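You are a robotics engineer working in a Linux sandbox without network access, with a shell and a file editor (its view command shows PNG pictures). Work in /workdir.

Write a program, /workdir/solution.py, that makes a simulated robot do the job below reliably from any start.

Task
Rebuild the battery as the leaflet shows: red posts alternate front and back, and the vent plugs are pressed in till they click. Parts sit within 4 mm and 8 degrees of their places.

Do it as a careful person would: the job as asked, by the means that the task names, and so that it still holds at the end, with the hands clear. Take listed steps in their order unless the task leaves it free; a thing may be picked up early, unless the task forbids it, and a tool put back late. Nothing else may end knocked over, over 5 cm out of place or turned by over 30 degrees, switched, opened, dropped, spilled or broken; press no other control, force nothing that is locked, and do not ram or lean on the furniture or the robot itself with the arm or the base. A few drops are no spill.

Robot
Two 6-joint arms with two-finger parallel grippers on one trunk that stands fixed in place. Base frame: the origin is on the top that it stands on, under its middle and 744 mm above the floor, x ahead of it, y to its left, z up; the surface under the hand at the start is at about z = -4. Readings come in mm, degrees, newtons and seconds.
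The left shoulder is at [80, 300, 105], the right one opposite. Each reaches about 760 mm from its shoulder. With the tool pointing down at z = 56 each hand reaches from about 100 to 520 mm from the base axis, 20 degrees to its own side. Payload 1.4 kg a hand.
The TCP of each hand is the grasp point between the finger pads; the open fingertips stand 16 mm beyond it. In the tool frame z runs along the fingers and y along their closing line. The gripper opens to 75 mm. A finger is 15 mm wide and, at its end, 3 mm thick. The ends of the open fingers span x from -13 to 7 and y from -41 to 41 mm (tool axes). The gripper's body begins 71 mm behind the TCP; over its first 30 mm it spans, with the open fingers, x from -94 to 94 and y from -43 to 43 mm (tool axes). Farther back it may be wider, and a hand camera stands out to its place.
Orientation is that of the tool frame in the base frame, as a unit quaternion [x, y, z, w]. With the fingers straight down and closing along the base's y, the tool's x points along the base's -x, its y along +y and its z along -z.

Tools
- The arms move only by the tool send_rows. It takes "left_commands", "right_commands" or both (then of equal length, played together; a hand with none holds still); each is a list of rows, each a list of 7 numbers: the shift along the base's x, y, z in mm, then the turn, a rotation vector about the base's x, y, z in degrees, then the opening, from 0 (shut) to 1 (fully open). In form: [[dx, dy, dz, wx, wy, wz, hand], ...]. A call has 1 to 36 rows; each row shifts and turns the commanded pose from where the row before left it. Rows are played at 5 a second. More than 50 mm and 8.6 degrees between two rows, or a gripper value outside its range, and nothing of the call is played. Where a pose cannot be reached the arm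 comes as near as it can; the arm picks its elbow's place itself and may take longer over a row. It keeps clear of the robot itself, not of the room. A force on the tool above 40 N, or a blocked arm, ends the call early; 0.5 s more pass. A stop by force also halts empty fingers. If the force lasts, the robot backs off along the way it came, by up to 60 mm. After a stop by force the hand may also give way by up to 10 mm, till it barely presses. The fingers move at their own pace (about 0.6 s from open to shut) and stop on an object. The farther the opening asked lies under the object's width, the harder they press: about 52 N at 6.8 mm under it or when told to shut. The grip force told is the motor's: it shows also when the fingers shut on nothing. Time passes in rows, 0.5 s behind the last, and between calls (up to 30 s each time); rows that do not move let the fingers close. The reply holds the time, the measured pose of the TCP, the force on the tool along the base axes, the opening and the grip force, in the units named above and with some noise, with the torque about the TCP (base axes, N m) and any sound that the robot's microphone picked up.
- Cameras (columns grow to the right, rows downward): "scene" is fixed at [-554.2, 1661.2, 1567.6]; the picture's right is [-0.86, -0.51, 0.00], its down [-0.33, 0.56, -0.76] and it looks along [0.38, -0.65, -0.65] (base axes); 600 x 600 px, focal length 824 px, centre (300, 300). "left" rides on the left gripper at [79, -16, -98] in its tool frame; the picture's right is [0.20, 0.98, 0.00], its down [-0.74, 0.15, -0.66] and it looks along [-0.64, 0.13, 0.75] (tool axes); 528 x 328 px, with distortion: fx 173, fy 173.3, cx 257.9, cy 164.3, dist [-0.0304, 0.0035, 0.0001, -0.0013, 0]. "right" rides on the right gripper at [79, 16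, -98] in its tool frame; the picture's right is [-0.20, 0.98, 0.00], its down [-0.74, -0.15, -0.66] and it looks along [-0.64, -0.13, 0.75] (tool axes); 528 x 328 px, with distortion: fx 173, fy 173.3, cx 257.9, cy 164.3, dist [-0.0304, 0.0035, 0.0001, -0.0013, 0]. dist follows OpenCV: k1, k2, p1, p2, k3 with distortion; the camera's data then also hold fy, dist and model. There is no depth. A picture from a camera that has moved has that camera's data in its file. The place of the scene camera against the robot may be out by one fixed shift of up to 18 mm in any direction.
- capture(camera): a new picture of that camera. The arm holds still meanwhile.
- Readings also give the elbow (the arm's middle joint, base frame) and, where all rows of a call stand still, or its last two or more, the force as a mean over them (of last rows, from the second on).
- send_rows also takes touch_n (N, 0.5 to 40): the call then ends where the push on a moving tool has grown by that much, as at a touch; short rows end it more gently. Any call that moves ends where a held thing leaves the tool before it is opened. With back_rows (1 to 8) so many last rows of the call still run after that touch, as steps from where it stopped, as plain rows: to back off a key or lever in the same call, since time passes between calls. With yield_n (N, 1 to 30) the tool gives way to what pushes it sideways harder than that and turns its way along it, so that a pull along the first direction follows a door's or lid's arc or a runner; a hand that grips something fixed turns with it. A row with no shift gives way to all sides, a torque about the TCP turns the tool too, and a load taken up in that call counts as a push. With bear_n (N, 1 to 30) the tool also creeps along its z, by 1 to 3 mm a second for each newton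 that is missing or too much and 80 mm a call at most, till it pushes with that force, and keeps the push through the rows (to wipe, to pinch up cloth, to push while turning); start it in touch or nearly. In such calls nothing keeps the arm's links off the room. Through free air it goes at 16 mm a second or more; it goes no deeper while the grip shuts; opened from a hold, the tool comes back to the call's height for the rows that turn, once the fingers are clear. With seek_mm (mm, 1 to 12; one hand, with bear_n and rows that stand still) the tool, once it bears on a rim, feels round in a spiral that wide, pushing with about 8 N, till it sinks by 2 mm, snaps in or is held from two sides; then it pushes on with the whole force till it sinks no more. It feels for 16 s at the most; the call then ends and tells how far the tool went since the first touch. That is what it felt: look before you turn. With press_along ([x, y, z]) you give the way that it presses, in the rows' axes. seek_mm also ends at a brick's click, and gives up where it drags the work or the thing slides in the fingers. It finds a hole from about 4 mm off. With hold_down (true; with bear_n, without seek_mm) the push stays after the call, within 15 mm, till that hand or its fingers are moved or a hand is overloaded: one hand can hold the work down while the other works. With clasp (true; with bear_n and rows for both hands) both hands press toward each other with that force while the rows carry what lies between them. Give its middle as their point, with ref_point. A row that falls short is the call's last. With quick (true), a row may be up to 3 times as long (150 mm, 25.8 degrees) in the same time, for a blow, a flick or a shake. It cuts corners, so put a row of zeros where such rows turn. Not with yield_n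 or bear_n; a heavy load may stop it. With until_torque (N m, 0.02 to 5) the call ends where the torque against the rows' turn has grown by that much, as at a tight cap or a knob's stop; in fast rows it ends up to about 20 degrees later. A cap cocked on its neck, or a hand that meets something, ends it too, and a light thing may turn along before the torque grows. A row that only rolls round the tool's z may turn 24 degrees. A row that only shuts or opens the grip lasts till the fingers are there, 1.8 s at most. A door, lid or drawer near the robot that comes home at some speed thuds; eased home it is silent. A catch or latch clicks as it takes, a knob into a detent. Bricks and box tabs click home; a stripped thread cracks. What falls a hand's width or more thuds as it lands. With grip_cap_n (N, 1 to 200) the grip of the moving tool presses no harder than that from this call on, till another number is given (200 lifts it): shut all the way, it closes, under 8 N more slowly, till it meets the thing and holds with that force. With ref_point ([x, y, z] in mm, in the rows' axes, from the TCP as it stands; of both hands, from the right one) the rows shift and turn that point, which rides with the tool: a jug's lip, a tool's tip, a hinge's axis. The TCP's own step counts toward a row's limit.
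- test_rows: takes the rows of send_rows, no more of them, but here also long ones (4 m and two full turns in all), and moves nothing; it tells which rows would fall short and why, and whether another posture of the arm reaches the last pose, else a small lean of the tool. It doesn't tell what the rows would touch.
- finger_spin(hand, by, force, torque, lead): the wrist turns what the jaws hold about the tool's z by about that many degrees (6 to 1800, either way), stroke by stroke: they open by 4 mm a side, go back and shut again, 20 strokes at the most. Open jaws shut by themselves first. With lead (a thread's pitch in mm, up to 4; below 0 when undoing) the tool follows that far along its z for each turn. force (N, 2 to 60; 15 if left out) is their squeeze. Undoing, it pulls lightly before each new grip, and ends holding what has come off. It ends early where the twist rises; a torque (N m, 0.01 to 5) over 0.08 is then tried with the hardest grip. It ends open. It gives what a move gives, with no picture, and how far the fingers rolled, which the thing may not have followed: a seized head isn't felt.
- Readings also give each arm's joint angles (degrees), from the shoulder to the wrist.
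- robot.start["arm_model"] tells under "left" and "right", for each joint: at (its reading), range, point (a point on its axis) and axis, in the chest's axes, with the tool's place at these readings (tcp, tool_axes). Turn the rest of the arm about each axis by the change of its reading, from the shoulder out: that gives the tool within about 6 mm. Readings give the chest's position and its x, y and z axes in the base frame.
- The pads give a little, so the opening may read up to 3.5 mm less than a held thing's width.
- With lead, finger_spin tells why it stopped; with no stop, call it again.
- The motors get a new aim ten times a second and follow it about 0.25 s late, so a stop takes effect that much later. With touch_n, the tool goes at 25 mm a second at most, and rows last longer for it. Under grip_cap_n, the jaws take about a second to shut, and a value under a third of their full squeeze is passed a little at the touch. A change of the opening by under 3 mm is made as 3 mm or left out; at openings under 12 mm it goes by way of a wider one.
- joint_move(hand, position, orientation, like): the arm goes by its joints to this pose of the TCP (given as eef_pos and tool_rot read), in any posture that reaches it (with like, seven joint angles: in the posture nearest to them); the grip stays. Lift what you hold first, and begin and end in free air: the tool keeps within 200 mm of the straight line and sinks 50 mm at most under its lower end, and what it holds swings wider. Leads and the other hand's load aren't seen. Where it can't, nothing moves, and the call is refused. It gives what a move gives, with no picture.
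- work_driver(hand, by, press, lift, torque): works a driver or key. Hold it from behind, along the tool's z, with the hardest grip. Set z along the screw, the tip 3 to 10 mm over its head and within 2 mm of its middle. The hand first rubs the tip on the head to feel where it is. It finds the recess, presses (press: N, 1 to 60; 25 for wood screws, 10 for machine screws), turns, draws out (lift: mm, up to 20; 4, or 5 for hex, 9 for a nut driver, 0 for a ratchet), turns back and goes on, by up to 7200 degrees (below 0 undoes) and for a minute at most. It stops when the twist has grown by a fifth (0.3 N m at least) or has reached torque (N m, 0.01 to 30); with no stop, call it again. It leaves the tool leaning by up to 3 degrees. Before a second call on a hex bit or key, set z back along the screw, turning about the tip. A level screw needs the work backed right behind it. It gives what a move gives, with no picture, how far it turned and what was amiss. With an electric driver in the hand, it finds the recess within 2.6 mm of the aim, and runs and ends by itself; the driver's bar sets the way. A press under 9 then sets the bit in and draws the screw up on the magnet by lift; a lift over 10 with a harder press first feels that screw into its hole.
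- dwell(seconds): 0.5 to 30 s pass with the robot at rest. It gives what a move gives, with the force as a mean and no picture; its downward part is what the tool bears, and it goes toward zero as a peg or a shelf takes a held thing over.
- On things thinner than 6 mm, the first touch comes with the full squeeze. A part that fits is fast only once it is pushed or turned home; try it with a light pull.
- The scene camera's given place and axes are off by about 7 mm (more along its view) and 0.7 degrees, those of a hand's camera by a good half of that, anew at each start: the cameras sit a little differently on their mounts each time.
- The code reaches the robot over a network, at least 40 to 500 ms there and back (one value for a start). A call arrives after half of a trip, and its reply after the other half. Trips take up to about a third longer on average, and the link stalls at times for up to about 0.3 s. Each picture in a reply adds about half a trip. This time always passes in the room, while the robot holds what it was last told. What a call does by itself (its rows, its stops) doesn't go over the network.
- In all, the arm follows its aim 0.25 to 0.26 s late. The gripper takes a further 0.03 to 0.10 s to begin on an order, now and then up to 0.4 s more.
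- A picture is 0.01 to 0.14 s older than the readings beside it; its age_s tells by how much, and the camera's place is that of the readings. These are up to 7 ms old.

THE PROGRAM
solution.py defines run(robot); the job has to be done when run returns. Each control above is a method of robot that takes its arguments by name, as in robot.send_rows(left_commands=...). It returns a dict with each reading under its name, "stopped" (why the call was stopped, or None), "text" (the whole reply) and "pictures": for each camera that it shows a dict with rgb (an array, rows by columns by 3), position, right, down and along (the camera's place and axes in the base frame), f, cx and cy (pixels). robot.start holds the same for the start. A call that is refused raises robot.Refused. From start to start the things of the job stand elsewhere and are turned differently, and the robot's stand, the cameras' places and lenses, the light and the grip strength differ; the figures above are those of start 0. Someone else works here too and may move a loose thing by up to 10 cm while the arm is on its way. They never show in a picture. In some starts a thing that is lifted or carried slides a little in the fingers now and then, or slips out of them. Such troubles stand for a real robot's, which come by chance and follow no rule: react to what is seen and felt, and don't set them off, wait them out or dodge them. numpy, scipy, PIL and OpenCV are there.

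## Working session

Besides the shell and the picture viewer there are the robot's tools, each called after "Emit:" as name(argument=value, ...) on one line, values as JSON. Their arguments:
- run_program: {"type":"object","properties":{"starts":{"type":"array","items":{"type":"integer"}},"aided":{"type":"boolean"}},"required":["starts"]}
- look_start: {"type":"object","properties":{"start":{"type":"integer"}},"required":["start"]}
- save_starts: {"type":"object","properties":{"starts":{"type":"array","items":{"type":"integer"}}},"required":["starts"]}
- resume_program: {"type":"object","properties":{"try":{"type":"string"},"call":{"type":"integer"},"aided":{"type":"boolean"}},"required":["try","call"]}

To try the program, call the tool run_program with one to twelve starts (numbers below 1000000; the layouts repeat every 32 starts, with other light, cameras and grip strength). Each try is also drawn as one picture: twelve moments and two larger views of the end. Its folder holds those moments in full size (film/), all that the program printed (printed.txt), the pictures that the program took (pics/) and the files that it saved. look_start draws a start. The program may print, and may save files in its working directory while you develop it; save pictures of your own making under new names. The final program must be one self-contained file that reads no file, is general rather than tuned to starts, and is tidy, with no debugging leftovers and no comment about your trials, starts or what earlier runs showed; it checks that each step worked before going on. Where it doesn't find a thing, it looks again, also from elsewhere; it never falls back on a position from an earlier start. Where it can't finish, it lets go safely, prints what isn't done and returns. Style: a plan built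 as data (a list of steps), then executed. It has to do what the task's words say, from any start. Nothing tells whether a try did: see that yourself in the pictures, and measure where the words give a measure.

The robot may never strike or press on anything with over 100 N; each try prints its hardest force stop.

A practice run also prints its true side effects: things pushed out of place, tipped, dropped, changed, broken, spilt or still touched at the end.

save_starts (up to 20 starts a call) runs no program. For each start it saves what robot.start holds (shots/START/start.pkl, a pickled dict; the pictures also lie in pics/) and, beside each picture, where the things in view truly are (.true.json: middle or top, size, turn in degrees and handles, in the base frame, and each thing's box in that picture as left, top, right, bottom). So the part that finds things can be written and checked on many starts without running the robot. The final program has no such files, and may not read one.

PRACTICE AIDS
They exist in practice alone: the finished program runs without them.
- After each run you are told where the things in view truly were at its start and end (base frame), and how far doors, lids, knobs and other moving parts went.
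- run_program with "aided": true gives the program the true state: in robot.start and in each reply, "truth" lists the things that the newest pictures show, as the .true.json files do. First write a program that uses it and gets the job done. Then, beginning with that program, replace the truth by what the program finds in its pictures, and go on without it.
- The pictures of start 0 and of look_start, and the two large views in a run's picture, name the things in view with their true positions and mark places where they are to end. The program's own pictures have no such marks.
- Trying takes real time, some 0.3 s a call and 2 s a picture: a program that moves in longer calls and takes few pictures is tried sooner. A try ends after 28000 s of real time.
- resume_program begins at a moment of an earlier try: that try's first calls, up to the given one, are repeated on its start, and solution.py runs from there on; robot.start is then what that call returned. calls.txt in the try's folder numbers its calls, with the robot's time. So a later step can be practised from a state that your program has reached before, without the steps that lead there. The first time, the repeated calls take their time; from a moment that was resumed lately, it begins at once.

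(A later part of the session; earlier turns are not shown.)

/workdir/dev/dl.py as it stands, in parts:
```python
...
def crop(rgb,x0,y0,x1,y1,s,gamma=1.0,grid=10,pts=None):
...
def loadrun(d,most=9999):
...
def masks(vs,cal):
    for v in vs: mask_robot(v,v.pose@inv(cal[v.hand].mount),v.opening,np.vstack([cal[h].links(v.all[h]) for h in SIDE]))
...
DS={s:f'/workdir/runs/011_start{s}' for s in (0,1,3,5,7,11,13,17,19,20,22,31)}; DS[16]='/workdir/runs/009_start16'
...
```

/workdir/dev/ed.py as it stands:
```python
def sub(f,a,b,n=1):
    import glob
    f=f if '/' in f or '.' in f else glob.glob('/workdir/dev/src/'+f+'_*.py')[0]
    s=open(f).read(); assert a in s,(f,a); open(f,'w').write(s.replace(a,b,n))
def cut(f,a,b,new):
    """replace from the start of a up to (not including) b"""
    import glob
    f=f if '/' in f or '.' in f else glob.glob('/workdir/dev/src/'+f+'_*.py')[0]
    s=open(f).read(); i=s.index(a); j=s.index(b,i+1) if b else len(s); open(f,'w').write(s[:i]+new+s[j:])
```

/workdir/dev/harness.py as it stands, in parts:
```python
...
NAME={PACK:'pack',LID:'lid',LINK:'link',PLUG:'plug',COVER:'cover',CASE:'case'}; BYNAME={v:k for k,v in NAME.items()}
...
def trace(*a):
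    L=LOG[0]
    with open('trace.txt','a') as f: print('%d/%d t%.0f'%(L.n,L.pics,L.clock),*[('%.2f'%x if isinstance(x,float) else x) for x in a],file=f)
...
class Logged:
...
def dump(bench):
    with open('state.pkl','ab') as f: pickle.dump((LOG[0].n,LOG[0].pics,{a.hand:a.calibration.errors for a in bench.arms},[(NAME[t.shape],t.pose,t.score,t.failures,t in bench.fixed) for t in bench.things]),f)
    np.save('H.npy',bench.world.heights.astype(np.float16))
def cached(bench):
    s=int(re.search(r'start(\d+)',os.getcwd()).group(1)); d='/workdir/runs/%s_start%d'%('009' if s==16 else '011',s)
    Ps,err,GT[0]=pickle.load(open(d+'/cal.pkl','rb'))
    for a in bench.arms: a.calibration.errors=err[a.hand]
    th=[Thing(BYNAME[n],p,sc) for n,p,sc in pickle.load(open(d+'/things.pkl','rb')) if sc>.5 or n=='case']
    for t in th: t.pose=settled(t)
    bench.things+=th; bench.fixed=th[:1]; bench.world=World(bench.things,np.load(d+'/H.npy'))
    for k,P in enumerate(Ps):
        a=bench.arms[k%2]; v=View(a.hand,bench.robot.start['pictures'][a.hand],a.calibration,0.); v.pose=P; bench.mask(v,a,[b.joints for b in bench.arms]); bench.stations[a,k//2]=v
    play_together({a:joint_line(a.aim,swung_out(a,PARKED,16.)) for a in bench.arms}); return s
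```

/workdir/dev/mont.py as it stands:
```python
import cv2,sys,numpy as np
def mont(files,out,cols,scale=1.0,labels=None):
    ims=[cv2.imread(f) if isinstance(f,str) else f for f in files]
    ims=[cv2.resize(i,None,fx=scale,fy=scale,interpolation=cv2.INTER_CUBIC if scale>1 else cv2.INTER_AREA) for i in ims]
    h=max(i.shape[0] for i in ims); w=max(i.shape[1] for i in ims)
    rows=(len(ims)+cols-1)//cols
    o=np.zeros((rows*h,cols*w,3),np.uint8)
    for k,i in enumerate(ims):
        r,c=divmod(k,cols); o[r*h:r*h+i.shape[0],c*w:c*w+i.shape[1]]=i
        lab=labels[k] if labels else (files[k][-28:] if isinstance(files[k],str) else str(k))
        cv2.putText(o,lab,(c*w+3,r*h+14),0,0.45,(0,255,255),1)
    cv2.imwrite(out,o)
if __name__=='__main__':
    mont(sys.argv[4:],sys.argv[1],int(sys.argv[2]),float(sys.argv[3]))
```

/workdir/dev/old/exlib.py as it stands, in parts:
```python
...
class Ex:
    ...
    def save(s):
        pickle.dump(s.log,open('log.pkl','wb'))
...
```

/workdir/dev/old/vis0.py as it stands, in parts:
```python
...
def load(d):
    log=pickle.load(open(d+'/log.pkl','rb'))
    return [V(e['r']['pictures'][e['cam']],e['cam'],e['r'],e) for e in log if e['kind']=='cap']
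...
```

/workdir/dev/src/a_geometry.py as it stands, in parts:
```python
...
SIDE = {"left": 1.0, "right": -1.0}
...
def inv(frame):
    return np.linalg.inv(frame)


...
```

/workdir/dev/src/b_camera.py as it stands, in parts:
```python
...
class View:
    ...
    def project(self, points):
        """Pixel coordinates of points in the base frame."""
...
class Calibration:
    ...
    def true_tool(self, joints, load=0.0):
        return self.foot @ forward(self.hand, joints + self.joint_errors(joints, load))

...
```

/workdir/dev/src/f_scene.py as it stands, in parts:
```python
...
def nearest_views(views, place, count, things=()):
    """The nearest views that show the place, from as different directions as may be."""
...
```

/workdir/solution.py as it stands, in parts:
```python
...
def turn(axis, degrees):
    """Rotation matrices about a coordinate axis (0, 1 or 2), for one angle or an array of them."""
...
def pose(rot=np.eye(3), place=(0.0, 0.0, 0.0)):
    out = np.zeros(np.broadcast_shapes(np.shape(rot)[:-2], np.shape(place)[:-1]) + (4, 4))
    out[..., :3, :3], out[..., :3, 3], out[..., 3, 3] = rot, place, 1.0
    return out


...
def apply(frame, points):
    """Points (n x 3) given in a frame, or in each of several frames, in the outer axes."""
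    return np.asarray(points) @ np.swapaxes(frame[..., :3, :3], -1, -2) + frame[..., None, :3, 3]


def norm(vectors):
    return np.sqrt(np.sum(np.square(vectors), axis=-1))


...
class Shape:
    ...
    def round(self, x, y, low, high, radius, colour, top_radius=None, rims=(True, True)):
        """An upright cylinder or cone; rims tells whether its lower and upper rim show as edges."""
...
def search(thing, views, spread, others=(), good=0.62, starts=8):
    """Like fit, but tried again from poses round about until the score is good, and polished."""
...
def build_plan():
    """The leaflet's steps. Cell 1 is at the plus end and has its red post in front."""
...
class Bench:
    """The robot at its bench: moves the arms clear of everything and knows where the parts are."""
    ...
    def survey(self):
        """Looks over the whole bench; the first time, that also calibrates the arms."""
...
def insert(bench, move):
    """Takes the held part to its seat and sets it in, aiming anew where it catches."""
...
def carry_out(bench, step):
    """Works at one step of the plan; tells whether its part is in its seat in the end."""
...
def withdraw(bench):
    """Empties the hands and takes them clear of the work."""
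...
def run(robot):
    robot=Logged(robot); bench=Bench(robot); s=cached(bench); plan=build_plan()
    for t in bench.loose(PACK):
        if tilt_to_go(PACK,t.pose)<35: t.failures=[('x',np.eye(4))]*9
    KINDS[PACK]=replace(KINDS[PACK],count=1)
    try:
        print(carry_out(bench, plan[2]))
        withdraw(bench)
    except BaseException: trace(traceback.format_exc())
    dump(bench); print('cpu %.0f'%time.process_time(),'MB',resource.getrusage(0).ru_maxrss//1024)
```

```bash
cd /workdir/dev; ls; grep -l "cal.pkl" *.py; sed -n 20,80p dl.py; cat q14.py
```

```text
dl.py
e1.py
e2.py
e3.py
ed.py
harness.py
mont.py
o1
o2
old
q1.py
q10.py
q11.py
q12.py
q13.py
q14.py
q15.py
q16.py
q17.py
q18.py
q19.py
q2.py
q20.py
q21.py
q22.py
q23.py
q24.py
q25.py
q26.py
q27.py
q28.py
q29.py
q3.py
q30.py
q31.py
q32.py
q4.py
q5.py
q6.py
q7.py
q8.py
q9.py
sn.py
src
surv.py
x1.py
x2.py
x3.py
x4.py
x5.py
dl.py
harness.py
q10.py
q12.py
q14.py
q7.py
q8.py
x1.py
    for h in SIDE: cal[h].errors=err[h]
    for v in vs: v.pose=cal[v.hand].true_tool(v.joints)@cal[v.hand].mount
    for v,p in zip(vs,Ps): v.pose=p
    return vs,cal
def crop(rgb,x0,y0,x1,y1,s,gamma=1.0,grid=10,pts=None):
    im=cv2.resize((255*(rgb[y0:y1,x0:x1,::-1]/255.)**gamma).astype(np.uint8),None,fx=s,fy=s,interpolation=cv2.INTER_CUBIC)
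    if grid:
        for x in range(-(-x0//grid)*grid,x1,grid):
            X=int((x-x0+.5)*s); cv2.putText(im,str(x),(X-10,10),0,.35,(0,255,255))
            for y in range(-(-y0//grid)*grid,y1,grid):
                Y=int((y-y0+.5)*s); cv2.circle(im,(X,Y),1,(0,255,255),-1)
                if x-x0<grid: cv2.putText(im,str(y),(0,Y+4),0,.35,(0,255,255))
    if pts is not None:
        for p in pts: cv2.circle(im,(int((p[0]-x0+.5)*s*4-2),int((p[1]-y0+.5)*s*4-2)),4,(255,0,255),-1,cv2.LINE_AA,2)
    return im
def tri(obs):
    A=np.zeros((3,3));b=np.zeros(3)
    for o,r in obs: P=np.eye(3)-np.outer(r,r);A+=P;b+=P@o
    X=np.linalg.solve(A,b); return X,np.array([norm(np.cross(X-o,r)) for o,r in obs])
def overlay(v,things,size=330,focus=None,pad=12,g=.7):
    pts=[]
    for t in things:
        P=apply(t.pose,t.shape.outline(apply(inv(t.pose),[v.pose[:3,3]])[0])[0]); pts.append(v.project(P[in_sight(v,P,things)]))
    if focus is False: return crop(v.rgb,0,0,528,328,size/528,g,0,np.vstack(pts+[np.zeros((0,2))]))
    f=v.project(apply(things[0].pose,things[0].shape.skin[:,:3])); c=(f.min(0)+f.max(0))/2; r=min(160,int((f.max(0)-f.min(0)).max()/2+pad))
    x0=int(np.clip(c[0]-r,0,528-2*r));y0=int(np.clip(c[1]-r,0,328-2*r))
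    return crop(v.rgb,x0,y0,x0+2*r,y0+2*r,size/(2*r),g,0,np.vstack(pts))
def readlog(d):
    f=open(d+'/log.pkl','rb'); out=[]
    while True:
        try: out.append(pickle.load(f))
        except Exception: return out
def told(h,r): return pose(Rotation.from_quat(r[h+'_tool_rot']).as_matrix(),r[h+'_eef_pos'])
def jr(h,r):
    j,s=r[h+'_joint angles'],SIDE[h]; return np.array([-s*j[0],j[1],j[3],j[4],s*(j[5]-90),s*j[6]])
def loadrun(d,most=9999):
    L=readlog(d); st=L[0][2]; cal={h:Calibration(h,st) for h in SIDE}; out=[]; last=dict(st)
    fs=sorted(glob.glob(d+'/pics/*.png'),key=lambda f:int(f.split('/')[-1].split('_')[0])); fs=[f for f in fs if '/000_' not in f]
    for n,kw,r in L[1:]:
        if n!='capture': last.update(r); continue
        if len(out)>=most: break
        h=kw['camera']; f=fs.pop(0); assert h in f
        p=dict(r['pictures'][h]); p['rgb']=cv2.imread(f)[...,::-1].copy()
        v=View(h,p,cal[h],0.); v.opening=last[h+'_grip_width']; v.file=f; v.all={k:inverse(k,told(k,last)) for k in SIDE}
        if v.light is None: v.light=[o for o in out if o.hand==h][-1].light
        out.append(v)
    return out,cal
def masks(vs,cal):
    for v in vs: mask_robot(v,v.pose@inv(cal[v.hand].mount),v.opening,np.vstack([cal[h].links(v.all[h]) for h in SIDE]))
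SHAPES={'lead plate pack':PACK,'battery lid':LID,'lead link':LINK,'vent plug':PLUG,'plus terminal cover':COVER}
NAME={PACK:'pack',LID:'lid',LINK:'link',PLUG:'plug',COVER:'cover',CASE:'case'}
def alltruth(d):
    out={}
    for t in truth(d)+[t for n,kw,r in readlog(d)[:98] for t in r.get('truth',[])]:
        if t['name'] in SHAPES: out[tuple(np.round(np.array(t['centre'])/1))]=t
    res=[]
    for t in out.values():
        if not any(norm(np.subtract(t['centre'],o['centre']))<3 for o in res): res.append(t)
    return res
def ds(d):
    """calibrated survey of a run"""
from dl import *
class FR:
    def __init__(s,d): s.start=readlog(d)[0][2]
def setup(s):
  Ps,err,G=pickle.load(open(DS[s]+'/cal.pkl','rb')); r=FR(DS[s]); arms=[Arm(r,h) for h in SIDE]
  for a in arms: a.calibration.errors=err[a.hand]
  th=[t for t in things_of(s) if t.score>.45]
  for t in th: t.pose=settled(t)
  return arms,th,World(th,np.load(DS[s]+'/H.npy'))
```

```bash
cd /workdir/dev; sed -n 80,130p dl.py; cat x1.py; df -h /workdir | tail -1; du -sh /workdir/runs/018_start0
```

```text
    """calibrated survey of a run"""
    if isinstance(d,int): d=DS[d]
    vs,cal=loadrun(d,64)
    if not os.path.exists(d+'/cal.pkl'):
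        masks(vs,cal); t0=time.time(); calibrate(vs,cal); masks(vs,cal); dt=time.time()-t0; A=[];B=[]
        tr=alltruth(d); z0=min(t['foot_top_z'][0] for t in tr if t['tilt']==0)
        for t in tr:
            if t['tilt']>0: continue
            T=pose(turn(2,t['yaw']+180),np.add(t['centre'],[0,0,-z0])); w=near(vs,T[:3,3],12)
            f=fit(Thing(SHAPES[t['name']],T),w,[14,8,2,1,1,3]); f=fit(f,w,[3,3,3,1,1,3])
            if f.score>.6: A.append(f.place);B.append(T[:3,3])
        A=np.array(A);B=np.array(B); a,b=(A-A.mean(0))*[1,1,0],(B-B.mean(0))*[1,1,0]; R=turn(2,np.degrees(np.arctan2(np.cross(a,b)[:,2].sum(),(a*b).sum()))); G=pose(R,(B.mean(0)-R@A.mean(0))*[1,1,0])
        print(d,'%.0fs'%dt,len(adjust.debug[1]),len(tr),len(A),'rms',np.sqrt(((apply(G,A)-B)**2).mean(0)),'G',difference(G,np.eye(4))[[0,1,5]],'zero',cal['left'].errors[9:12].round(1),cal['right'].errors[9:12].round(1),flush=True)
        pickle.dump(([v.pose for v in vs],{h:cal[h].errors for h in SIDE},shift(z=z0)@G),open(d+'/cal.pkl','wb'))
    Ps,err,G=pickle.load(open(d+'/cal.pkl','rb'))
    for h in SIDE: cal[h].errors=err[h]
    for v,p in zip(vs,Ps): v.pose=p
    masks(vs,cal)
    return vs,cal,G
def near(vs,p,n):
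    ok=[v for v in vs if in_sight(v,np.array([p]),[])[0]]
    return sorted(ok,key=lambda v:norm(v.pose[:3,3]-p))[:n]
DS={s:f'/workdir/runs/011_start{s}' for s in (0,1,3,5,7,11,13,17,19,20,22,31)}; DS[16]='/workdir/runs/009_start16'
BYNAME={v:k for k,v in NAME.items()}
def things_of(s): return [Thing(BYNAME[n],p,sc) for n,p,sc in pickle.load(open(DS[s]+'/things.pkl','rb'))]
def ortho(vs,z=6,area=((-60,-700),(720,800)),cell=1.6,things=()):
    area=np.array(area,float); x,y=np.meshgrid(np.arange(area[1,0],area[0,0],-cell),np.arange(area[1,1],area[0,1],-cell),indexing='ij'); P=np.stack([x,y,0*x+z],-1).astype(np.float32)
    acc=np.zeros(P.shape,np.float32); W=np.zeros(x.shape,np.float32)
    for v in vs:
        px=v.project(P).astype(np.float32); w=cv2.remap(v.clear,px,None,0)*(250/norm(P-v.pose[:3,3]))**14
        acc+=cv2.remap(v.rgb,px,None,1)*w[...,None]; W+=w
    im=np.ascontiguousarray((255*(acc/(W[...,None]+1e-30)/255)**.8).astype(np.uint8)[...,::-1])
    for t in things:
        p=((area[1]-t.place[:2])/cell)[::-1].astype(int); cv2.circle(im,tuple(p.tolist()),int(min(t.shape.radius,40)/cell)+3,(255,0,255),1)
    return im
def snaps(d):
    f=open(d+'/snaps.pkl','rb'); out=[]
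    while True:
        try: tag,n,P,fo,c,di,cl,th=pickle.load(f)
        except EOFError: return out
        out.append((tag,n,P,[Thing(BYNAME[a],b,s) for a,b,s in th]))
def trace(*a): pass
def snap(*a): pass
def miss(t): return ''

PARK = np.array([75.0, 0.0, 80.0, 80.0, 0.0, 0.0])
def run(robot):
    robot=Logged(robot); arms=[Arm(robot,h) for h in SIDE]; d='/workdir/runs/009_start16'
    Ps,err,G=pickle.load(open(d+'/cal.pkl','rb'))
    for a in arms: a.calibration.errors=err[a.hand]
    th=[Thing(BYNAME[n],p,sc) for n,p,sc in pickle.load(open(d+'/things.pkl','rb'))]; th[0].pose[2,3]=90
    W=World(th,np.load(d+'/H.npy')); case=th[0]; loose=th[1:]; base=case; base_seat=np.eye(4)
    def look(arm):
        v=View(arm.hand,robot.capture(camera=arm.hand)['pictures'][arm.hand],arm.calibration,arm.load)
        if v.light is None: v.light=arm.light
        arm.light=v.light; mask_robot(v,arm.tool_at(v.joints),arm.width,np.vstack([a.calibration.links(a.joints) for a in arms])); return v
    def tr(t):
        c=[x for x in robot.truth if norm(apply(inv(G),[x['centre']])[0]-t.place)<14] if robot.truth else []
        for x in c: trace('   truth',x['name'],apply(inv(G@case.pose),[x['centre']])[0],x['yaw'],x['tilt'],'mine',apply(inv(case.pose),[t.place])[0])
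    park=lambda a: PARK*[SIDE[a.hand],1,1,1,1,1]
    play_together({a:np.vstack([joint_line(a.aim,HIGH),joint_line(HIGH,park(a))]) for a in arms}); cur=None
    for st in build_plan():
        seat=case.pose@st.seat; t=sorted([t for t in loose if t.shape is st.shape],key=lambda t:norm(t.place-case.place))[0]; loose.remove(t)
        if t.shape in (PLUG,COVER): t.pose=pose(place=t.place)
        if t.shape is LINK: t.pose=pose(turn(2,heading(t.pose[:3,0])),t.place)
        others=[o for o in th if o is not t]; fin=False
        while not fin:
            m,fin=next_move(W,arms,t,seat,st.entry,()); arm=m.arm; entry=st.entry*fin
            trace('==',st.name,arm.hand,m.grip.width,m.cost,fin)
            if cur is not None and cur is not arm: cur.play(route(W,cur,park(cur),gripper_hull(cur.opening)))
            cur=arm; arm.opening=m.grip.opening
            arm.play(route(W,arm,arm.joints_for(lifted(t.pose@m.grip.tool,LIFT)),gripper_hull(arm.opening)))
            v=look(arm); f=fit(t,[v],[3,3,1,1.5,1.5,4],others); trace(' look',f.score,difference(f.pose,t.pose)); snap('look',v,[f]); tr(f)
            if t.shape in (PLUG,COVER): f.pose=pose(place=f.place)
            t.pose=f.pose; g=t.pose@m.grip.tool
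            arm.settle(lifted(g,18),1.2); arm.creep(g,6); trace(' at grasp',difference(arm.tool,g))
            arm.grip(0); trace(' width',arm.width,difference(arm.tool,g),robot.last[arm.hand+'_grip_force'])
            held=inv(arm.tool)@t.pose; arm.held=held; arm.load={PACK:.5,LID:.1}.get(t.shape,0); arm.play(arm.line(lifted(g,LIFT),12))
            trace(' lifted',arm.aim-arm.joints,robot.last[arm.hand+'_wrist_force'],robot.last[arm.hand+'_wrist_torque'])
            hull=np.vstack([gripper_hull(m.grip.width),np.column_stack([apply(held,lattice(t.shape.low,t.shape.high,25)),[3]*len(lattice(t.shape.low,t.shape.high,25))])])
            goal=m.goal
            arm.play(route(W,arm,arm.joints_for(lifted(goal@inv(held),entry+16)),hull,[t]))
            for k in range(2):
                v=look(arm); T=arm.tool_at(v.joints); sp=np.kron(np.eye(2),T[:3,:3])@np.diag([1.5,1.5,1.5,1.5,2,2])*(1,.6)[k]
                bare=copy(v); bare.clear=v.clear|1; f=search(Thing(t.shape,T@held),[bare],sp,[Thing(gripper_shape(arm.width),T)]); trace(' held',f.score,difference(inv(T)@f.pose,held)); held=inv(T)@f.pose; tr(f); b=base
                if fin:
                    b=fit(base,[v],[2.5,2.5,1.5,.7,.7,1],[f]+[o for o in others if o is not base]); trace(' base',b.score,difference(b.pose,base.pose)); goal=b.pose@inv(base_seat)@inv(case.pose)@m.goal
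                snap('hover',bare,[f,b]); trace(' offset',difference(f.pose,lifted(goal,entry)))
                arm.settle(lifted(goal@inv(held),entry+9),(2,.9)[k])
            g=goal@inv(held); short=release_height(t.shape,inv(held),entry)
            if entry-short>12:
              for o in ((0,0),(0,2.5),(0,-2.5),(2,0),(-2,0),(0,4.5),(0,-4.5)):
                g=goal@shift(*o)@inv(held)
                if any(o): arm.settle(lifted(g,entry+9),1.5)
                arm.creep(lifted(g,entry-8),3); e=difference(arm.tool@held,arm.target@held); trace(' entered',o,e)
                if e[2]<3 and norm(e[:2])<4: break
            arm.creep(lifted(g,short-1),8 if t.shape is PACK else 3); trace(' down',short,difference(arm.tool,arm.target),robot.last[arm.hand+'_wrist_force'])
            if st.clicks or t.shape is COVER:
                q=arm.aim
                for F in (6,12,18,24,30):
                    ok=arm.play([q+arm.leaning(q,-F*UP,held[:3,3])*s for s in (.9,1,1)]); trace(' press',F,difference(arm.tool,g),robot.last[arm.hand+'_wrist_force'],arm.clicked)
                    if arm.clicked or not ok: break
                if ok: arm.play(joint_line(arm.aim,q,15))
            arm.grip(m.grip.width+5); arm.bias*=0; arm.play(arm.line(lifted(g,max(entry+14,short+25)),12)); arm.regain_command()
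            t.pose=goal; v=look(arm); f=fit(t,[v],[1.5,1.5,3,1.5,1.5,1.5],others); trace(' after',f.score,difference(f.pose,goal)); tr(f); snap('after',v,[f]); t.pose=m.goal
            if t.shape is LID and fin: base,base_seat=t,inv(case.pose)@m.goal
    cur.play(route(W,cur,park(cur),gripper_hull(cur.opening)))
/dev/vda        252G  3.2G   78G   4% /
43M	/workdir/runs/018_start0
```

```bash
cd /workdir/dev; cat > e4.py <<'EOF'
from ed import *
sub('harness.py',"np.save('H.npy',bench","np.save('H1.npy',bench")
sub('harness.py',"d='/workdir/runs/%s_start%d'%('009' if s==16 else '011',s)","d=os.path.dirname(sorted(__import__('glob').glob('/workdir/runs/*_start%d/things.pkl'%s))[-1])")
sub('dl.py',"DS={s:f'/workdir/runs/011_start{s}' for s in (0,1,3,5,7,11,13,17,19,20,22,31)}; DS[16]='/workdir/runs/009_start16'","DS={int(re.search(r'start(\\d+)',f).group(1)):os.path.dirname(f) for f in sorted(glob.glob('/workdir/runs/*/things.pkl'))}")
EOF
python3 e4.py; cat > x6.py <<'EOF'
LIMIT=1500
def keep(bench,s):
    import json
    tr=json.load(open(f'/workdir/shots/{s%32}/pics/000_scene.true.json'))['things']+SEEN; G=np.eye(4)
    for lim in (60,25,8):
        A=[];B=[]
        for t in bench.things[1:]:
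            c=[np.array(x['centre']) for x in tr if NAME[t.shape] in x['name'] and 'blue' not in x['name']]; p=apply(G,[t.place])[0]
            if c and min(norm(x-p) for x in c)<lim: A.append(t.place); B.append(min(c,key=lambda x:norm(x-p)))
        A=np.array(A);B=np.array(B); a,b=(A-A.mean(0))*[1,1,0],(B-B.mean(0))*[1,1,0]; R=turn(2,np.degrees(np.arctan2(np.cross(a,b)[:,2].sum(),(a*b).sum()))); G=pose(R,B.mean(0)-R@A.mean(0))
    GT[0]=G; trace('SURVEY',len(bench.things),'matched',len(A),'rms',np.sqrt(((apply(G,A)-B)**2).mean(0)),'cpu %.0f'%time.process_time(),'low',[(NAME[t.shape],round(t.score,2)) for t in bench.things if t.score<.58])
    pickle.dump(([v.pose for v in bench.stations.values()],{a.hand:a.calibration.errors for a in bench.arms},G),open('cal.pkl','wb'))
    pickle.dump([(NAME[t.shape],t.pose,t.score) for t in bench.things],open('things.pkl','wb')); np.save('H.npy',bench.world.heights)
SEEN=[]
def run(robot):
    s=int(re.search(r'start(\d+)',os.getcwd()).group(1)); robot=Logged(robot); bench=Bench(robot); plan=build_plan()
    put=robot.put; robot.put=lambda n,kw,r:(put(n,kw,r),SEEN.extend((r.get('truth') or []) if GT[0] is None else []))
    try:
        bench.survey(); keep(bench,s)
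        while plan and carry_out(bench, plan[0]): trace('DONE',plan.pop(0).name); dump(bench)
        withdraw(bench)
    except BaseException: trace(traceback.format_exc())
    dump(bench); print('left',len(plan),'cpu %.0f'%time.process_time(),'MB',resource.getrusage(0).ru_maxrss//1024)
EOF
cat src/*.py harness.py x6.py > ../solution.py; python3 -c "import sys; sys.path.insert(0,'/workdir'); import solution"
```

```text
(no output)
```

Emit:
run_program(starts=[2,4,6,8], aided=true)

```text
start 2: the program ran to its end; ended at 1053 s after 522 calls; force stops 0; side effects: none; picture: runs/022_start2/film.png
truly, at the start (base frame, mm): lead plate pack middle [323.0, 201.0, 54.0], turned 170.0 degrees; lead plate pack middle [185.0, 228.0, 51.0], turned 106.0 degrees; lead plate pack middle [187.0, 6.0, 46.0], turned -137.0 degrees; lead plate pack middle [509.0, 249.0, 46.0], turned 67.0 degrees; lead plate pack middle [433.0, 32.0, 46.0], turned 79.0 degrees; lead plate pack middle [353.0, 52.0, 18.0], turned -115.0 degrees; battery lid middle [441.0, -412.0, 17.0], turned 84.0 degrees; lead link middle [144.0, -279.0, -4.0], turned -103.0 degrees; lead link middle [413.0, -41.0, -4.0], turned -162.0 degrees; lead link middle [182.0, -97.0, -4.0], turned 174.0 degrees; lead link middle [246.0, -372.0, 2.0], turned 116.0 degrees; lead link middle [172.0, -372.0, -4.0], turned -82.0 degrees; plus terminal cover middle [450.0, -230.0, 8.0], turned 36.0 degrees; vent plug middle [421.0, -89.0, 1.0], turned 90.0 degrees; vent plug middle [349.0, -294.0, 9.0], turned 92.0 degrees; vent plug middle [350.0, -334.0, 9.0], turned 92.0 degrees
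truly, at the end (base frame, mm): lead plate pack middle [311.0, -61.0, 52.0], turned -88.0 degrees; lead plate pack middle [312.0, -119.0, 52.0], turned -88.0 degrees; lead plate pack middle [309.0, -4.0, 52.0], turned -88.0 degrees; lead plate pack middle [311.0, -91.0, 52.0], turned 92.0 degrees; lead plate pack middle [309.0, -33.0, 52.0], turned 92.0 degrees; lead plate pack middle [313.0, -148.0, 52.0], turned 92.0 degrees; battery lid middle [311.0, -75.0, 89.0], turned 92.0 degrees; lead link middle [337.0, -133.0, 96.0], turned 92.0 degrees; lead link middle [286.0, -105.0, 96.0], turned -88.0 degrees; lead link middle [334.0, -17.0, 96.0], turned 91.0 degrees; lead link middle [285.0, -48.0, 96.0], turned 92.0 degrees; lead link middle [336.0, -76.0, 96.0], turned 91.0 degrees; plus terminal cover middle [283.0, -5.0, 102.0], turned -76.0 degrees; vent plug middle [308.0, -3.0, 103.0], turned 1.0 degrees; vent plug middle [309.0, -32.0, 103.0], turned 3.0 degrees; vent plug middle [310.0, -61.0, 103.0], turned 3.0 degrees
left 0 cpu 91 MB 332

start 4: the program ran to its end; ended at 774 s after 534 calls; force stops 0; side effects: none; picture: runs/022_start4/film.png
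truly, at the start (base frame, mm): lead plate pack middle [439.0, 168.0, 45.0], turned -109.0 degrees; lead plate pack middle [527.0, 364.0, 45.0], turned 40.0 degrees; lead plate pack middle [208.0, 222.0, 45.0], turned 173.0 degrees; lead plate pack middle [395.0, 322.0, 53.0], turned -98.0 degrees; lead plate pack middle [420.0, 90.0, 45.0], turned 116.0 degrees; lead plate pack middle [340.0, 212.0, 51.0], turned -13.0 degrees; battery lid middle [395.0, -227.0, 16.0], turned -96.0 degrees; lead link middle [250.0, -154.0, 2.0], turned 113.0 degrees; lead link middle [183.0, 2.0, -4.0], turned -70.0 degrees; lead link middle [438.0, 27.0, -4.0], turned 8.0 degrees; lead link middle [477.0, -391.0, -4.0], turned -70.0 degrees; lead link middle [446.0, -44.0, -4.0], turned 144.0 degrees; plus terminal cover middle [114.0, 21.0, 2.0], turned -135.0 degrees; vent plug middle [311.0, -118.0, 9.0], turned 84.0 degrees; vent plug middle [307.0, -158.0, 9.0], turned 84.0 degrees; vent plug middle [299.0, -237.0, 9.0], turned 84.0 degrees
truly, at the end (base frame, mm): lead plate pack middle [301.0, 78.0, 51.0], turned -96.0 degrees; lead plate pack middle [614.0, 309.0, 5.0], turned -98.0 degrees; lead plate pack middle [298.0, 48.0, 51.0], turned 84.0 degrees; lead plate pack middle [295.0, 19.0, 51.0], turned -96.0 degrees; lead plate pack middle [304.0, 107.0, 51.0], turned 84.0 degrees; lead plate pack middle [308.0, 136.0, 51.0], turned -97.0 degrees; battery lid middle [395.0, -227.0, 16.0], turned -96.0 degrees; lead link middle [250.0, -154.0, 2.0], turned 113.0 degrees; lead link middle [183.0, 2.0, -4.0], turned -70.0 degrees; lead link middle [438.0, 27.0, -4.0], turned 8.0 degrees; lead link middle [477.0, -391.0, -4.0], turned -70.0 degrees; lead link middle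 [446.0, -44.0, -4.0], turned 144.0 degrees; plus terminal cover middle [114.0, 21.0, 2.0], turned -135.0 degrees; vent plug middle [311.0, -118.0, 9.0], turned 84.0 degrees; vent plug middle [307.0, -158.0, 9.0], turned 84.0 degrees; vent plug middle [295.0, -277.0, 9.0], turned 84.0 degrees
plate pack of cell 6: stopped in row 5 (left hand): the held thing left the tool
left 14 cpu 126 MB 364

start 6: the program ran to its end; ended at 1111 s after 526 calls; force stops 0; side effects: none; picture: runs/022_start6/film.png
truly, at the start (base frame, mm): lead plate pack middle [511.0, 10.0, 19.0], turned -3.0 degrees; lead plate pack middle [350.0, 83.0, 54.0], turned 3.0 degrees; lead plate pack middle [198.0, -101.0, 46.0], turned -83.0 degrees; lead plate pack middle [430.0, -76.0, 46.0], turned -118.0 degrees; lead plate pack middle [161.0, -9.0, 46.0], turned 55.0 degrees; lead plate pack middle [128.0, 78.0, 46.0], turned -179.0 degrees; battery lid middle [531.0, -463.0, 7.0], turned -12.0 degrees; lead link middle [456.0, -344.0, 2.0], turned 51.0 degrees; lead link middle [445.0, -252.0, -4.0], turned -3.0 degrees; lead link middle [139.0, -444.0, -4.0], turned -168.0 degrees; lead link middle [152.0, -264.0, -4.0], turned -137.0 degrees; lead link middle [204.0, -460.0, -4.0], turned -45.0 degrees; plus terminal cover middle [437.0, -289.0, 2.0], turned 96.0 degrees; vent plug middle [342.0, -349.0, 9.0], turned 90.0 degrees; vent plug middle [342.0, -389.0, 9.0], turned 90.0 degrees; vent plug middle [343.0, -429.0, 9.0], turned 90.0 degrees
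truly, at the end (base frame, mm): lead plate pack middle [314.0, -241.0, 52.0], turned 90.0 degrees; lead plate pack middle [314.0, -213.0, 52.0], turned -90.0 degrees; lead plate pack middle [312.0, -97.0, 52.0], turned -91.0 degrees; lead plate pack middle [312.0, -155.0, 52.0], turned -90.0 degrees; lead plate pack middle [312.0, -126.0, 52.0], turned 90.0 degrees; lead plate pack middle [312.0, -183.0, 52.0], turned 90.0 degrees; battery lid middle [312.0, -169.0, 89.0], turned -89.0 degrees; lead link middle [287.0, -141.0, 96.0], turned 92.0 degrees; lead link middle [336.0, -111.0, 96.0], turned 90.0 degrees; lead link middle [287.0, -198.0, 96.0], turned -88.0 degrees; lead link middle [338.0, -227.0, 96.0], turned -89.0 degrees; lead link middle [337.0, -169.0, 96.0], turned -90.0 degrees; plus terminal cover middle [286.0, -98.0, 102.0], turned 166.0 degrees; vent plug middle [312.0, -97.0, 103.0], turned -157.0 degrees; vent plug middle [312.0, -126.0, 103.0], turned 0.0 degrees; vent plug middle [312.0, -155.0, 103.0], turned 23.0 degrees
left 0 cpu 93 MB 332

start 8: the program ran to its end; ended at 1043 s after 527 calls; force stops 0; side effects: none; picture: runs/022_start8/film.png
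truly, at the start (base frame, mm): lead plate pack middle [401.0, 22.0, 53.0], turned -39.0 degrees; lead plate pack middle [115.0, 38.0, 53.0], turned 114.0 degrees; lead plate pack middle [354.0, 121.0, 53.0], turned 170.0 degrees; lead plate pack middle [470.0, 395.0, 53.0], turned 121.0 degrees; lead plate pack middle [105.0, 148.0, 53.0], turned -87.0 degrees; lead plate pack middle [223.0, -95.0, 53.0], turned -11.0 degrees; battery lid middle [488.0, -244.0, 24.0], turned -75.0 degrees; lead link middle [161.0, -340.0, 4.0], turned -26.0 degrees; lead link middle [500.0, -382.0, 8.0], turned 91.0 degrees; lead link middle [475.0, -30.0, 4.0], turned 58.0 degrees; lead link middle [160.0, -190.0, 4.0], turned 96.0 degrees; lead link middle [346.0, -412.0, 9.0], turned 104.0 degrees; plus terminal cover middle [368.0, -290.0, 15.0], turned 95.0 degrees; vent plug middle [427.0, -99.0, 9.0], turned 2.0 degrees; vent plug middle [382.0, -210.0, 17.0], turned 105.0 degrees; vent plug middle [392.0, -248.0, 17.0], turned 105.0 degrees
truly, at the end (base frame, mm): lead plate pack middle [295.0, 9.0, 59.0], turned -75.0 degrees; lead plate pack middle [310.0, -47.0, 59.0], turned -75.0 degrees; lead plate pack middle [316.0, -74.0, 59.0], turned 105.0 degrees; lead plate pack middle [301.0, -19.0, 59.0], turned 105.0 degrees; lead plate pack middle [288.0, 37.0, 59.0], turned 105.0 degrees; battery lid middle [298.0, -5.0, 96.0], turned -75.0 degrees; lead link middle [336.0, -55.0, 104.0], turned -76.0 degrees; lead link middle [321.0, 1.0, 104.0], turned 105.0 degrees; lead link middle [281.0, -39.0, 104.0], turned 105.0 degrees; lead link middle [307.0, 56.0, 104.0], turned 106.0 degrees; lead link middle [267.0, 16.0, 104.0], turned 105.0 degrees; plus terminal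 cover middle [255.0, 59.0, 109.0], turned 177.0 degrees; vent plug middle [279.0, 65.0, 110.0], turned -74.0 degrees; vent plug middle [287.0, 37.0, 110.0], turned -40.0 degrees; vent plug middle [294.0, 9.0, 110.0], turned -151.0 degrees; vent plug middle [301.0, -19.0, 110.0], turned -151.0 degrees
plate pack of cell 6: the fingers don't get round it
left 0 cpu 86 MB 338
```

```bash
cd /workdir/dev; cat > brief.sh <<'EOF'
#!/bin/bash
# brief.sh RUN : the unusual lines of each try
for d in /workdir/runs/$1_start*; do echo "#### $(basename $d)"; python3 - $d <<'PY'
import sys,re
on=False
for l in open(sys.argv[1]+'/trace.txt'):
    w=l.split()
    if len(w)<3 or not re.match(r'\d+/\d+',w[0]): print(l.rstrip()[:150]); continue
    k=w[2]; on|=k in('SURVEY','==')
    if k in('SURVEY','MISHAP','Traceback') or (k=='found' and on) or (k=='==' and (not 'SEAT' in l or float(re.search(r'([\d.]+) SEAT',l).group(1))>14)) or (k in('look','held','after') and float(w[3])<.55) or (k=='TEXT' and 'snap' not in l): print(re.sub(r'\s+',' ',l).replace('plate pack of cell','pack')[:170])
PY
done
EOF
chmod +x brief.sh; ./brief.sh 022; grep -A40 "cell 6" ../runs/022_start4/trace.txt | grep -v "settle" | cut -c1-150 | head -40
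```

```text
#### 022_start2
97/64 t90 SURVEY 20 matched 17 rms [0.3 0.6 0.4] cpu 68 low [] 
204/84 t361 == pack 5 right [ 312.0 -120.8 64.7] w59 tilt 9>10 5.71 posts part 0>0 
240/91 t440 == pack 6 left [354.9 50.3 27.0] w61 tilt 3>70 22.29 posts part 73>0 
252/93 t476 held 0.51 [ 0.2 -1.0 1.5 1.5 -4.7 1.8] T[-1.8 1.4 -2.9] t77/80 63.40 
349/111 t688 == link of cells 4 and 5 right [413.9 -43.8 5.1] w45 tilt 9>0 14.99 SEAT part 9>0 
366/114 t726 == link of cells 5 and 6 right [ 141.6 -277.9 5.2] w16 tilt 15>0 17.44 SEAT part 0>0 
#### 022_start4
97/64 t91 SURVEY 20 matched 18 rms [0.4 0.7 0.4] cpu 67 low [] 
200/86 t333 MISHAP stopped in row 5 (left hand): the held thing left the tool 
234/100 t390 found pack [558.4 107.7 59.0] 125.10 0.37 
333/164 t500 found pack [ 300.1 -693.9 74.3] 52.21 0.36 
432/228 t622 found pack [ 290.0 -885.5 59.7] 81.12 0.37 
531/292 t744 found pack [ 293.3 -792.1 68.5] 60.88 0.40 
#### 022_start6
97/64 t109 SURVEY 20 matched 16 rms [0.5 0.5 0.5] cpu 67 low [('case', np.float64(0.56))] 
191/84 t345 == pack 6 left [510.1 8.4 29.1] w61 tilt 28>10 18.83 posts part 71>90 
214/88 t400 == pack 6 right [150.0 140.0 11.4] w59 tilt 40>50 13.21 posts part 90>0 
218/89 t416 == pack 6 right [139.6 148.4 13.1] w59 tilt 40>50 12.32 posts part 90>0 
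323/108 t658 held 0.54 [-1.8 0.6 0.9 0.2 1.1 -0.2] T[-1.4 0.1 0.7] t0/1 43.70 
349/112 t714 == link of cells 5 and 6 right [ 148.5 -264.0 4.5] w45 tilt 29>29 9.16 relay part 0>0 
375/116 t778 held 0.54 [-0.8 0.8 0.6 0.4 -1.3 0.5] T[-1.4 -0.8 0.8] t0/1 43.70 
#### 022_start8
97/64 t90 SURVEY 20 matched 16 rms [0.5 0.5 0.3] cpu 65 low [] 
198/84 t355 == pack 6 left [474.4 390.5 54.7] w23 tilt 44>45 16.53 SEAT part 0>0 
205/85 t375 MISHAP the fingers don't get round it 
236/99 t424 == pack 6 left [474.3 390.8 54.9] w23 tilt 10>10 2.11 relay part 0>0 
249/102 t458 held 0.52 [-1.0 0.1 0.8 -0.0 -0.4 0.3] T[-1.9 -0.2 1.8] t1/1 23.90 
350/119 t671 == link of cells 4 and 5 right [479.2 -33.7 5.4] w16 tilt 40>39 15.19 SEAT part 0>0 
368/122 t708 == link of cells 5 and 6 right [ 166.4 -343.0 5.2] w16 tilt 30>29 15.91 SEAT part 0>0 
191/84 t315 == plate pack of cell 6 left [524.0 363.4  55.2] w23 tilt 20>19 5.57 SEAT part 0>0
193/85 t320  look 0.75 [ 1.7  2.0 -1.1 -0.4 -0.4 -0.6] T[-1.5 -0.8  0.4] t0/0
196/85 t328  at grasp [-0.7  0.0  0.5 -0.1  0.1 -0.0]
197/85 t329  width 23.80 [-0.9 -0.1  0.6 -0.0  0.2 -0.0] 51.20
199/86 t331  held 0.68 [-1.3  0.1  0.3  0.3 -0.7 -0.0] T[-0.7 -0.0  1.4] t1/1 23.80
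200/86 t333 MISHAP stopped in row 5 (left hand): the held thing left the tool
234/100 t390   recheck pack [527.9 364.7  95.1] 0.06
234/100 t390   in seat? 0.08 [-0.6  2.0  0.2 -7.4 -2.8 -2.7]
234/100 t390   found pack [558.4 107.7  59.0] 125.10 0.37 
333/164 t500   recheck lid [ 393.0 -226.1   25.5] 0.72
333/164 t500   recheck plug [ 305.9 -157.2   18.8] 0.79
333/164 t500   recheck plug [ 345.8 -396.4   10.6] 0.81
333/164 t500   recheck plug [ 301.4 -197.1   18.9] 0.77
333/164 t500   recheck plug [ 297.4 -236.2   18.5] 0.78
333/164 t500   recheck plug [ 309.7 -117.9   18.8] 0.79
333/164 t500   recheck plug [ 293.5 -276.2   18.3] 0.78
333/164 t500   recheck cover [112.5  20.2  10.6] 0.87
333/164 t500   recheck link [ 475.3 -389.6    5.5] 0.78
333/164 t500   recheck link [181.7   2.3   5.6] 0.75
333/164 t500   recheck link [ 249.0 -153.5   11.3] 0.73
333/164 t500   recheck link [436.0  27.7   5.6] 0.75
333/164 t500   recheck link [444.5 -43.6   5.4] 0.70
333/164 t500   in seat? 0.10 [-0.4  0.5  1.8 -5.2  3.2 -3.8]
333/164 t500   found pack [ 300.1 -693.9   74.3] 52.21 0.36 
432/228 t622   recheck lid [ 393.0 -226.1   24.8] 0.72
432/228 t622   recheck plug [ 305.5 -157.2   19.1] 0.74
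432/228 t622   recheck plug [ 345.9 -396.5   10.2] 0.80
432/228 t622   recheck plug [ 301.6 -197.3   18.6] 0.76
432/228 t622   recheck plug [ 297.4 -236.6   18.5] 0.78
432/228 t622   recheck plug [ 309.4 -117.0   17.9] 0.79
432/228 t622   recheck plug [ 293.7 -276.2   18.7] 0.77
432/228 t622   recheck cover [112.3  20.1   9.7] 0.85
432/228 t622   recheck link [ 474.9 -390.2    6.1] 0.79
432/228 t622   recheck link [181.5   2.4   4.8] 0.74
432/228 t622   recheck link [ 248.4 -153.5   10.3] 0.72
432/228 t622   recheck link [434.9  27.7   6.4] 0.74
432/228 t622   recheck link [443.1 -43.1   6.4] 0.72
432/228 t622   in seat? 0.09 [-0.1  0.5  2.2 -2.7  1.9 -4.8]
432/228 t622   found pack [ 290.0 -885.5   59.7] 81.12 0.37 
```

View /workdir/runs/022_start4/film.png

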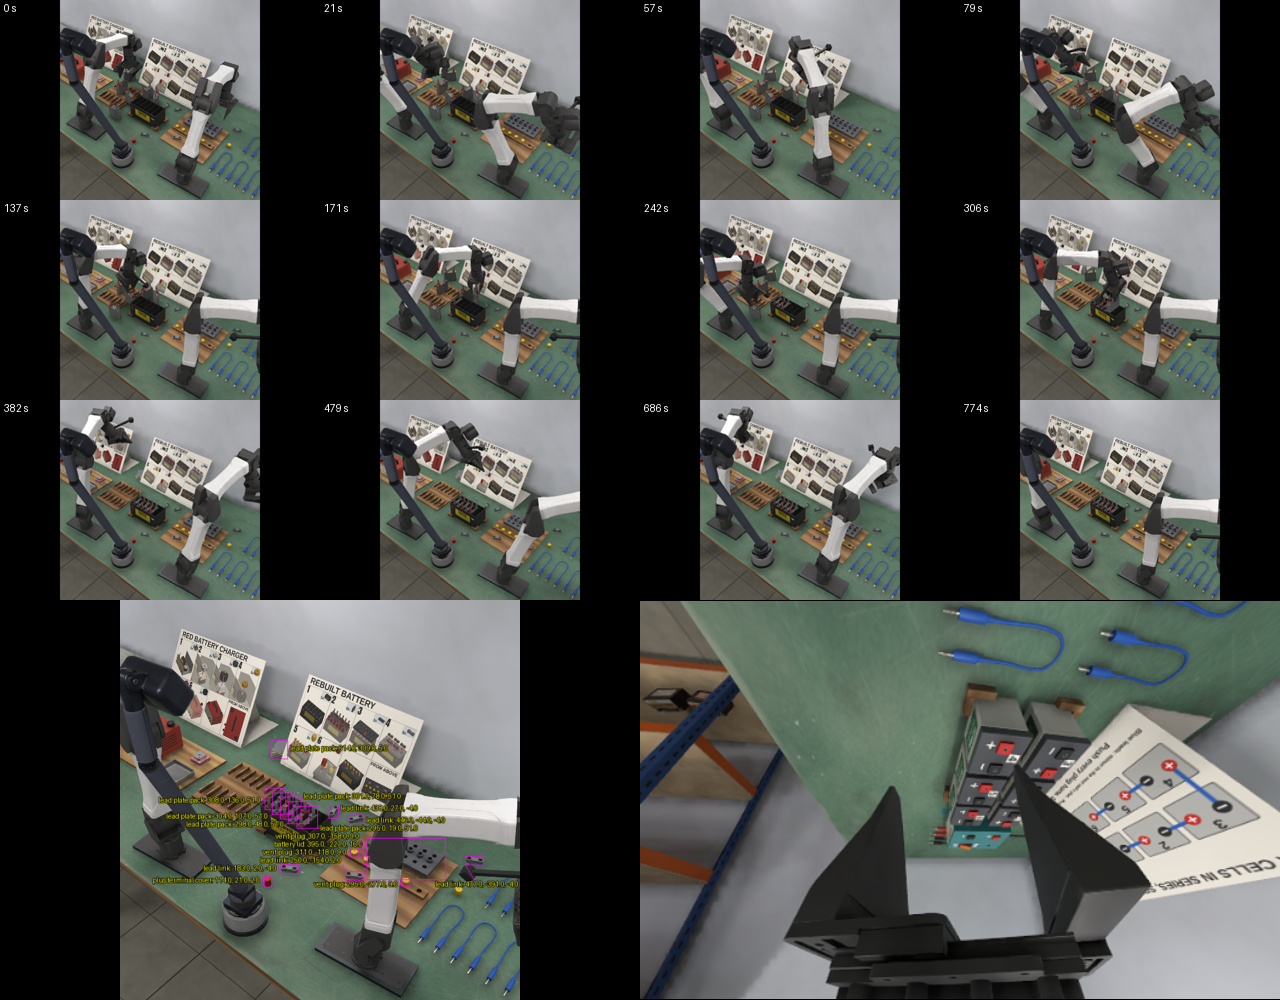

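```bash
cd /workdir/dev; cat > at.py <<'EOF'
"""at.py RUN lo hi x y z [r]: pictures lo..hi nearest to a true place"""
from dl import *
d='/workdir/runs/'+sys.argv[1]; lo,hi=map(int,sys.argv[2:4]); p=np.array(sys.argv[4:7],float); r=int(sys.argv[7]) if len(sys.argv)>7 else 50
s=int(re.search(r'start(\d+)',d).group(1))
vs,cal=loadrun(d,hi); Ps,err,G=pickle.load(open((d if os.path.exists(d+'/cal.pkl') else DS[s])+'/cal.pkl','rb'))
for h in SIDE: cal[h].errors=err[h]
vs=vs[lo:]
for v in vs: v.pose=cal[v.hand].true_tool(v.joints)@cal[v.hand].mount
masks(vs,cal); p=apply(inv(G),[p])[0]; ims=[]
for v in nearest_views(vs,p,6):
    c=v.project(p[None])[0]; x0=int(np.clip(c[0]-r,0,528-2*r));y0=int(np.clip(c[1]-r,0,328-2*r)); ims.append(crop(v.rgb,x0,y0,x0+2*r,y0+2*r,300/(2*r),.8,0))
mont(ims,'/workdir/view/a.png',3,1,['']*len(ims))
EOF
python3 at.py 022_start4 100 164 614 309 5
```

```text
(no output)
```

View /workdir/view/a.png

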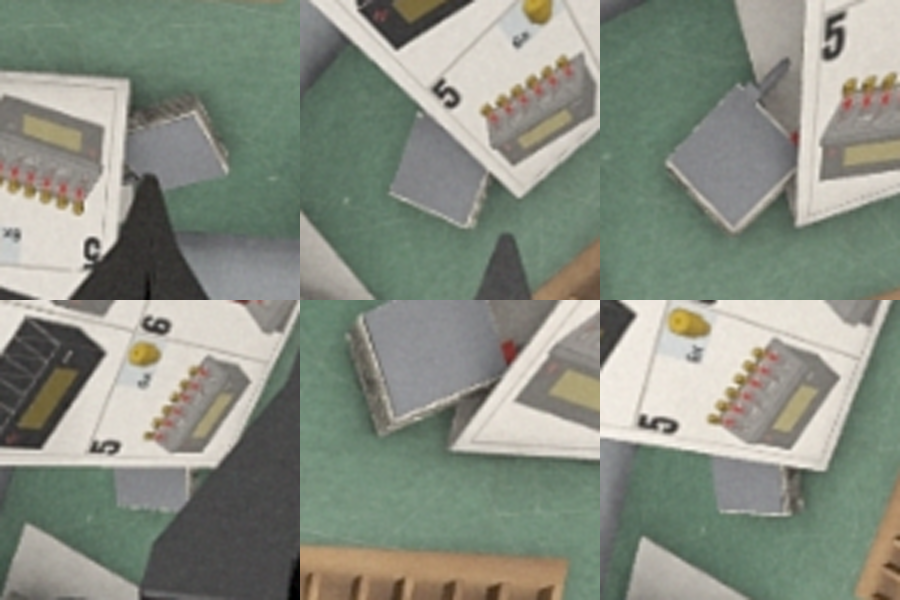

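```bash
cd /workdir/runs; awk -F/ '$1>=186 && $1<=242' 022_start2/trace.txt | grep -v settle | cut -c1-150; awk -F/ '$1>=198 && $1<=206' 022_start8/trace.txt | cut -c1-150
```

```text
186/80 t322  base 0.57 [-0.8  0.3 -0.6  0.1 -0.0  0.4]
186/80 t322  after 0.82 [-0.1 -0.2  0.3  0.1  0.0 -0.5] T[-0.6 -0.3  0.7] t0/0 False
186/80 t322 DONE plate pack of cell 4
186/80 t322 == plate pack of cell 5 left [188.1 226.8  59.8] w23 tilt 23>30 8.88 SEAT part 7>0
188/81 t326  look 0.70 [-0.1  1.2 -0.3 -0.2 -0.1  0.1] T[0.5 0.3 0.7] t8/7
190/81 t331  at grasp [-0.2  0.8 -0.3  0.2  0.3 -0.0]
191/81 t333  width 23.70 [ 0.0  0.6 -0.1  0.1  0.3  0.2] 49.70
193/82 t334  held 0.64 [-0.2  2.2 -0.7 -0.3 -0.3 -0.2] T[-1.0 -1.4 -0.5] t8/7 23.70
196/83 t345  held 0.75 [-0.1  0.1 -0.1 -0.1 -0.2 -0.1] T[1.7 1.6 1.6] t1/1 23.70
196/83 t345  base 0.48 [-1.3  0.4 -0.1  0.0  0.0  0.1]
200/83 t355  lowered 75.00 [ 0.8 -1.7 -2.7 -0.1 -0.0  0.0]
201/83 t358  lowered 35.59 [-0.7 -1.8  0.5 -0.1 -0.0 -0.2]
204/84 t361  base 0.50 [ 1.3 -0.2 -0.0 -0.1  0.0  0.2]
204/84 t361  after 0.71 [-0.1 -0.1  4.2 -0.4 -0.2  0.4] T[0.6 0.6 0.7] t0/0 False
204/84 t361 == plate pack of cell 5 right [ 312.0 -120.8   64.7] w59 tilt 9>10 5.71 posts part 0>0
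208/85 t375  look 0.86 [ 0.6  0.8 -0.3 -0.2  1.0 -0.2] T[ 0.1 -0.0 -3.2] t0/1
212/85 t389  at grasp [ 0.5 -0.4  0.3  0.1 -0.1  0.1]
213/85 t390  width 58.40 [ 0.1  0.3  0.4  0.1 -0.1  0.3] 50.00
215/86 t392  held 0.73 [0.5 0.6 3.8 0.1 0.3 0.1] T[ 1.3 -0.5  1.0] t0/0 58.40
218/87 t398  held 0.72 [-0.5 -0.3  0.4  0.6 -0.6  0.3] T[ 0.5 -0.9  2.0] t0/0 58.40
221/87 t404  put down [0.0 0.7 0.7 0.0 0.2 0.3] T[-0.0  0.2  0.4] t1/0
223/87 t406 == plate pack of cell 5 right [ 190.0 -180.0   54.8] w23 tilt 10>10 4.12 SEAT part 0>0
225/88 t411  look 0.74 [-0.1  1.0 -0.6 -0.1 -0.0  0.5] T[-1.0 -0.8  1.0] t0/0
227/88 t417  at grasp [ 0.6 -0.2  0.3  0.1  0.4 -0.1]
228/88 t418  width 23.70 [ 0.7 -0.3  0.3  0.1  0.4 -0.1] 50.00
230/89 t420  held 0.67 [ 0.6  0.5  0.3 -0.2  0.4 -0.2] T[ 0.4 -0.3  1.1] t1/0 23.70
233/90 t426  held 0.70 [ 0.1 -0.1  0.0  0.2  0.0  0.1] T[-0.8 -0.4  1.6] t0/0 23.70
233/90 t426  base 0.48 [-0.6  1.8 -0.0 -0.1  0.1  0.1]
236/90 t434  lowered 75.00 [ 0.9 -0.4  0.6 -0.1  0.2 -0.1]
237/90 t437  lowered 33.35 [-0.1 -0.3  0.6 -0.2  0.2 -0.0]
240/91 t440  base 0.48 [-0.6  1.1 -0.1 -0.0  0.0  0.1]
240/91 t440  after 0.78 [ 0.1  0.7  0.1 -0.1  0.4  0.2] T[-0.4  0.6  0.7] t0/0 False
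240/91 t440 DONE plate pack of cell 5
240/91 t440 == plate pack of cell 6 left [354.9  50.3  27.0] w61 tilt 3>70 22.29 posts part 73>0
198/84 t355  base 0.39 [ 1.8  0.7 -0.0 -0.0 -0.1  0.2]
198/84 t355  after 0.66 [-0.0 -0.2  1.5  0.6  0.5  0.9] T[1.7 0.7 0.3] t0/0 False
198/84 t355 DONE plate pack of cell 5
198/84 t355 == plate pack of cell 6 left [474.4 390.5  54.7] w23 tilt 44>45 16.53 SEAT part 0>0
200/85 t364  look 0.64 [ 1.1  3.8 -1.7  0.8 -0.7 -0.2] T[-1.2 -2.8  1.8] t0/1
201/85 t366    settle [-1.1  2.2  1.9  0.2 -0.0  0.2] [ 0.3 -0.3 -0.1  0.3  0.0 -0.2]
202/85 t369    settle [-0.5 -0.8  1.3  0.2 -0.1 -0.1] [-0.2 -0.3  0.2 -0.0  0.2 -0.1]
203/85 t371  at grasp [ 3.3  1.6  5.8  0.3 -0.9 -0.0]
204/85 t373  at grasp [ 3.3  1.8  5.7  0.1 -1.0  0.0]
205/85 t375  at grasp [ 3.7  0.4  5.4  0.2 -1.2  0.0]
205/85 t375 MISHAP the fingers don't get round it
```

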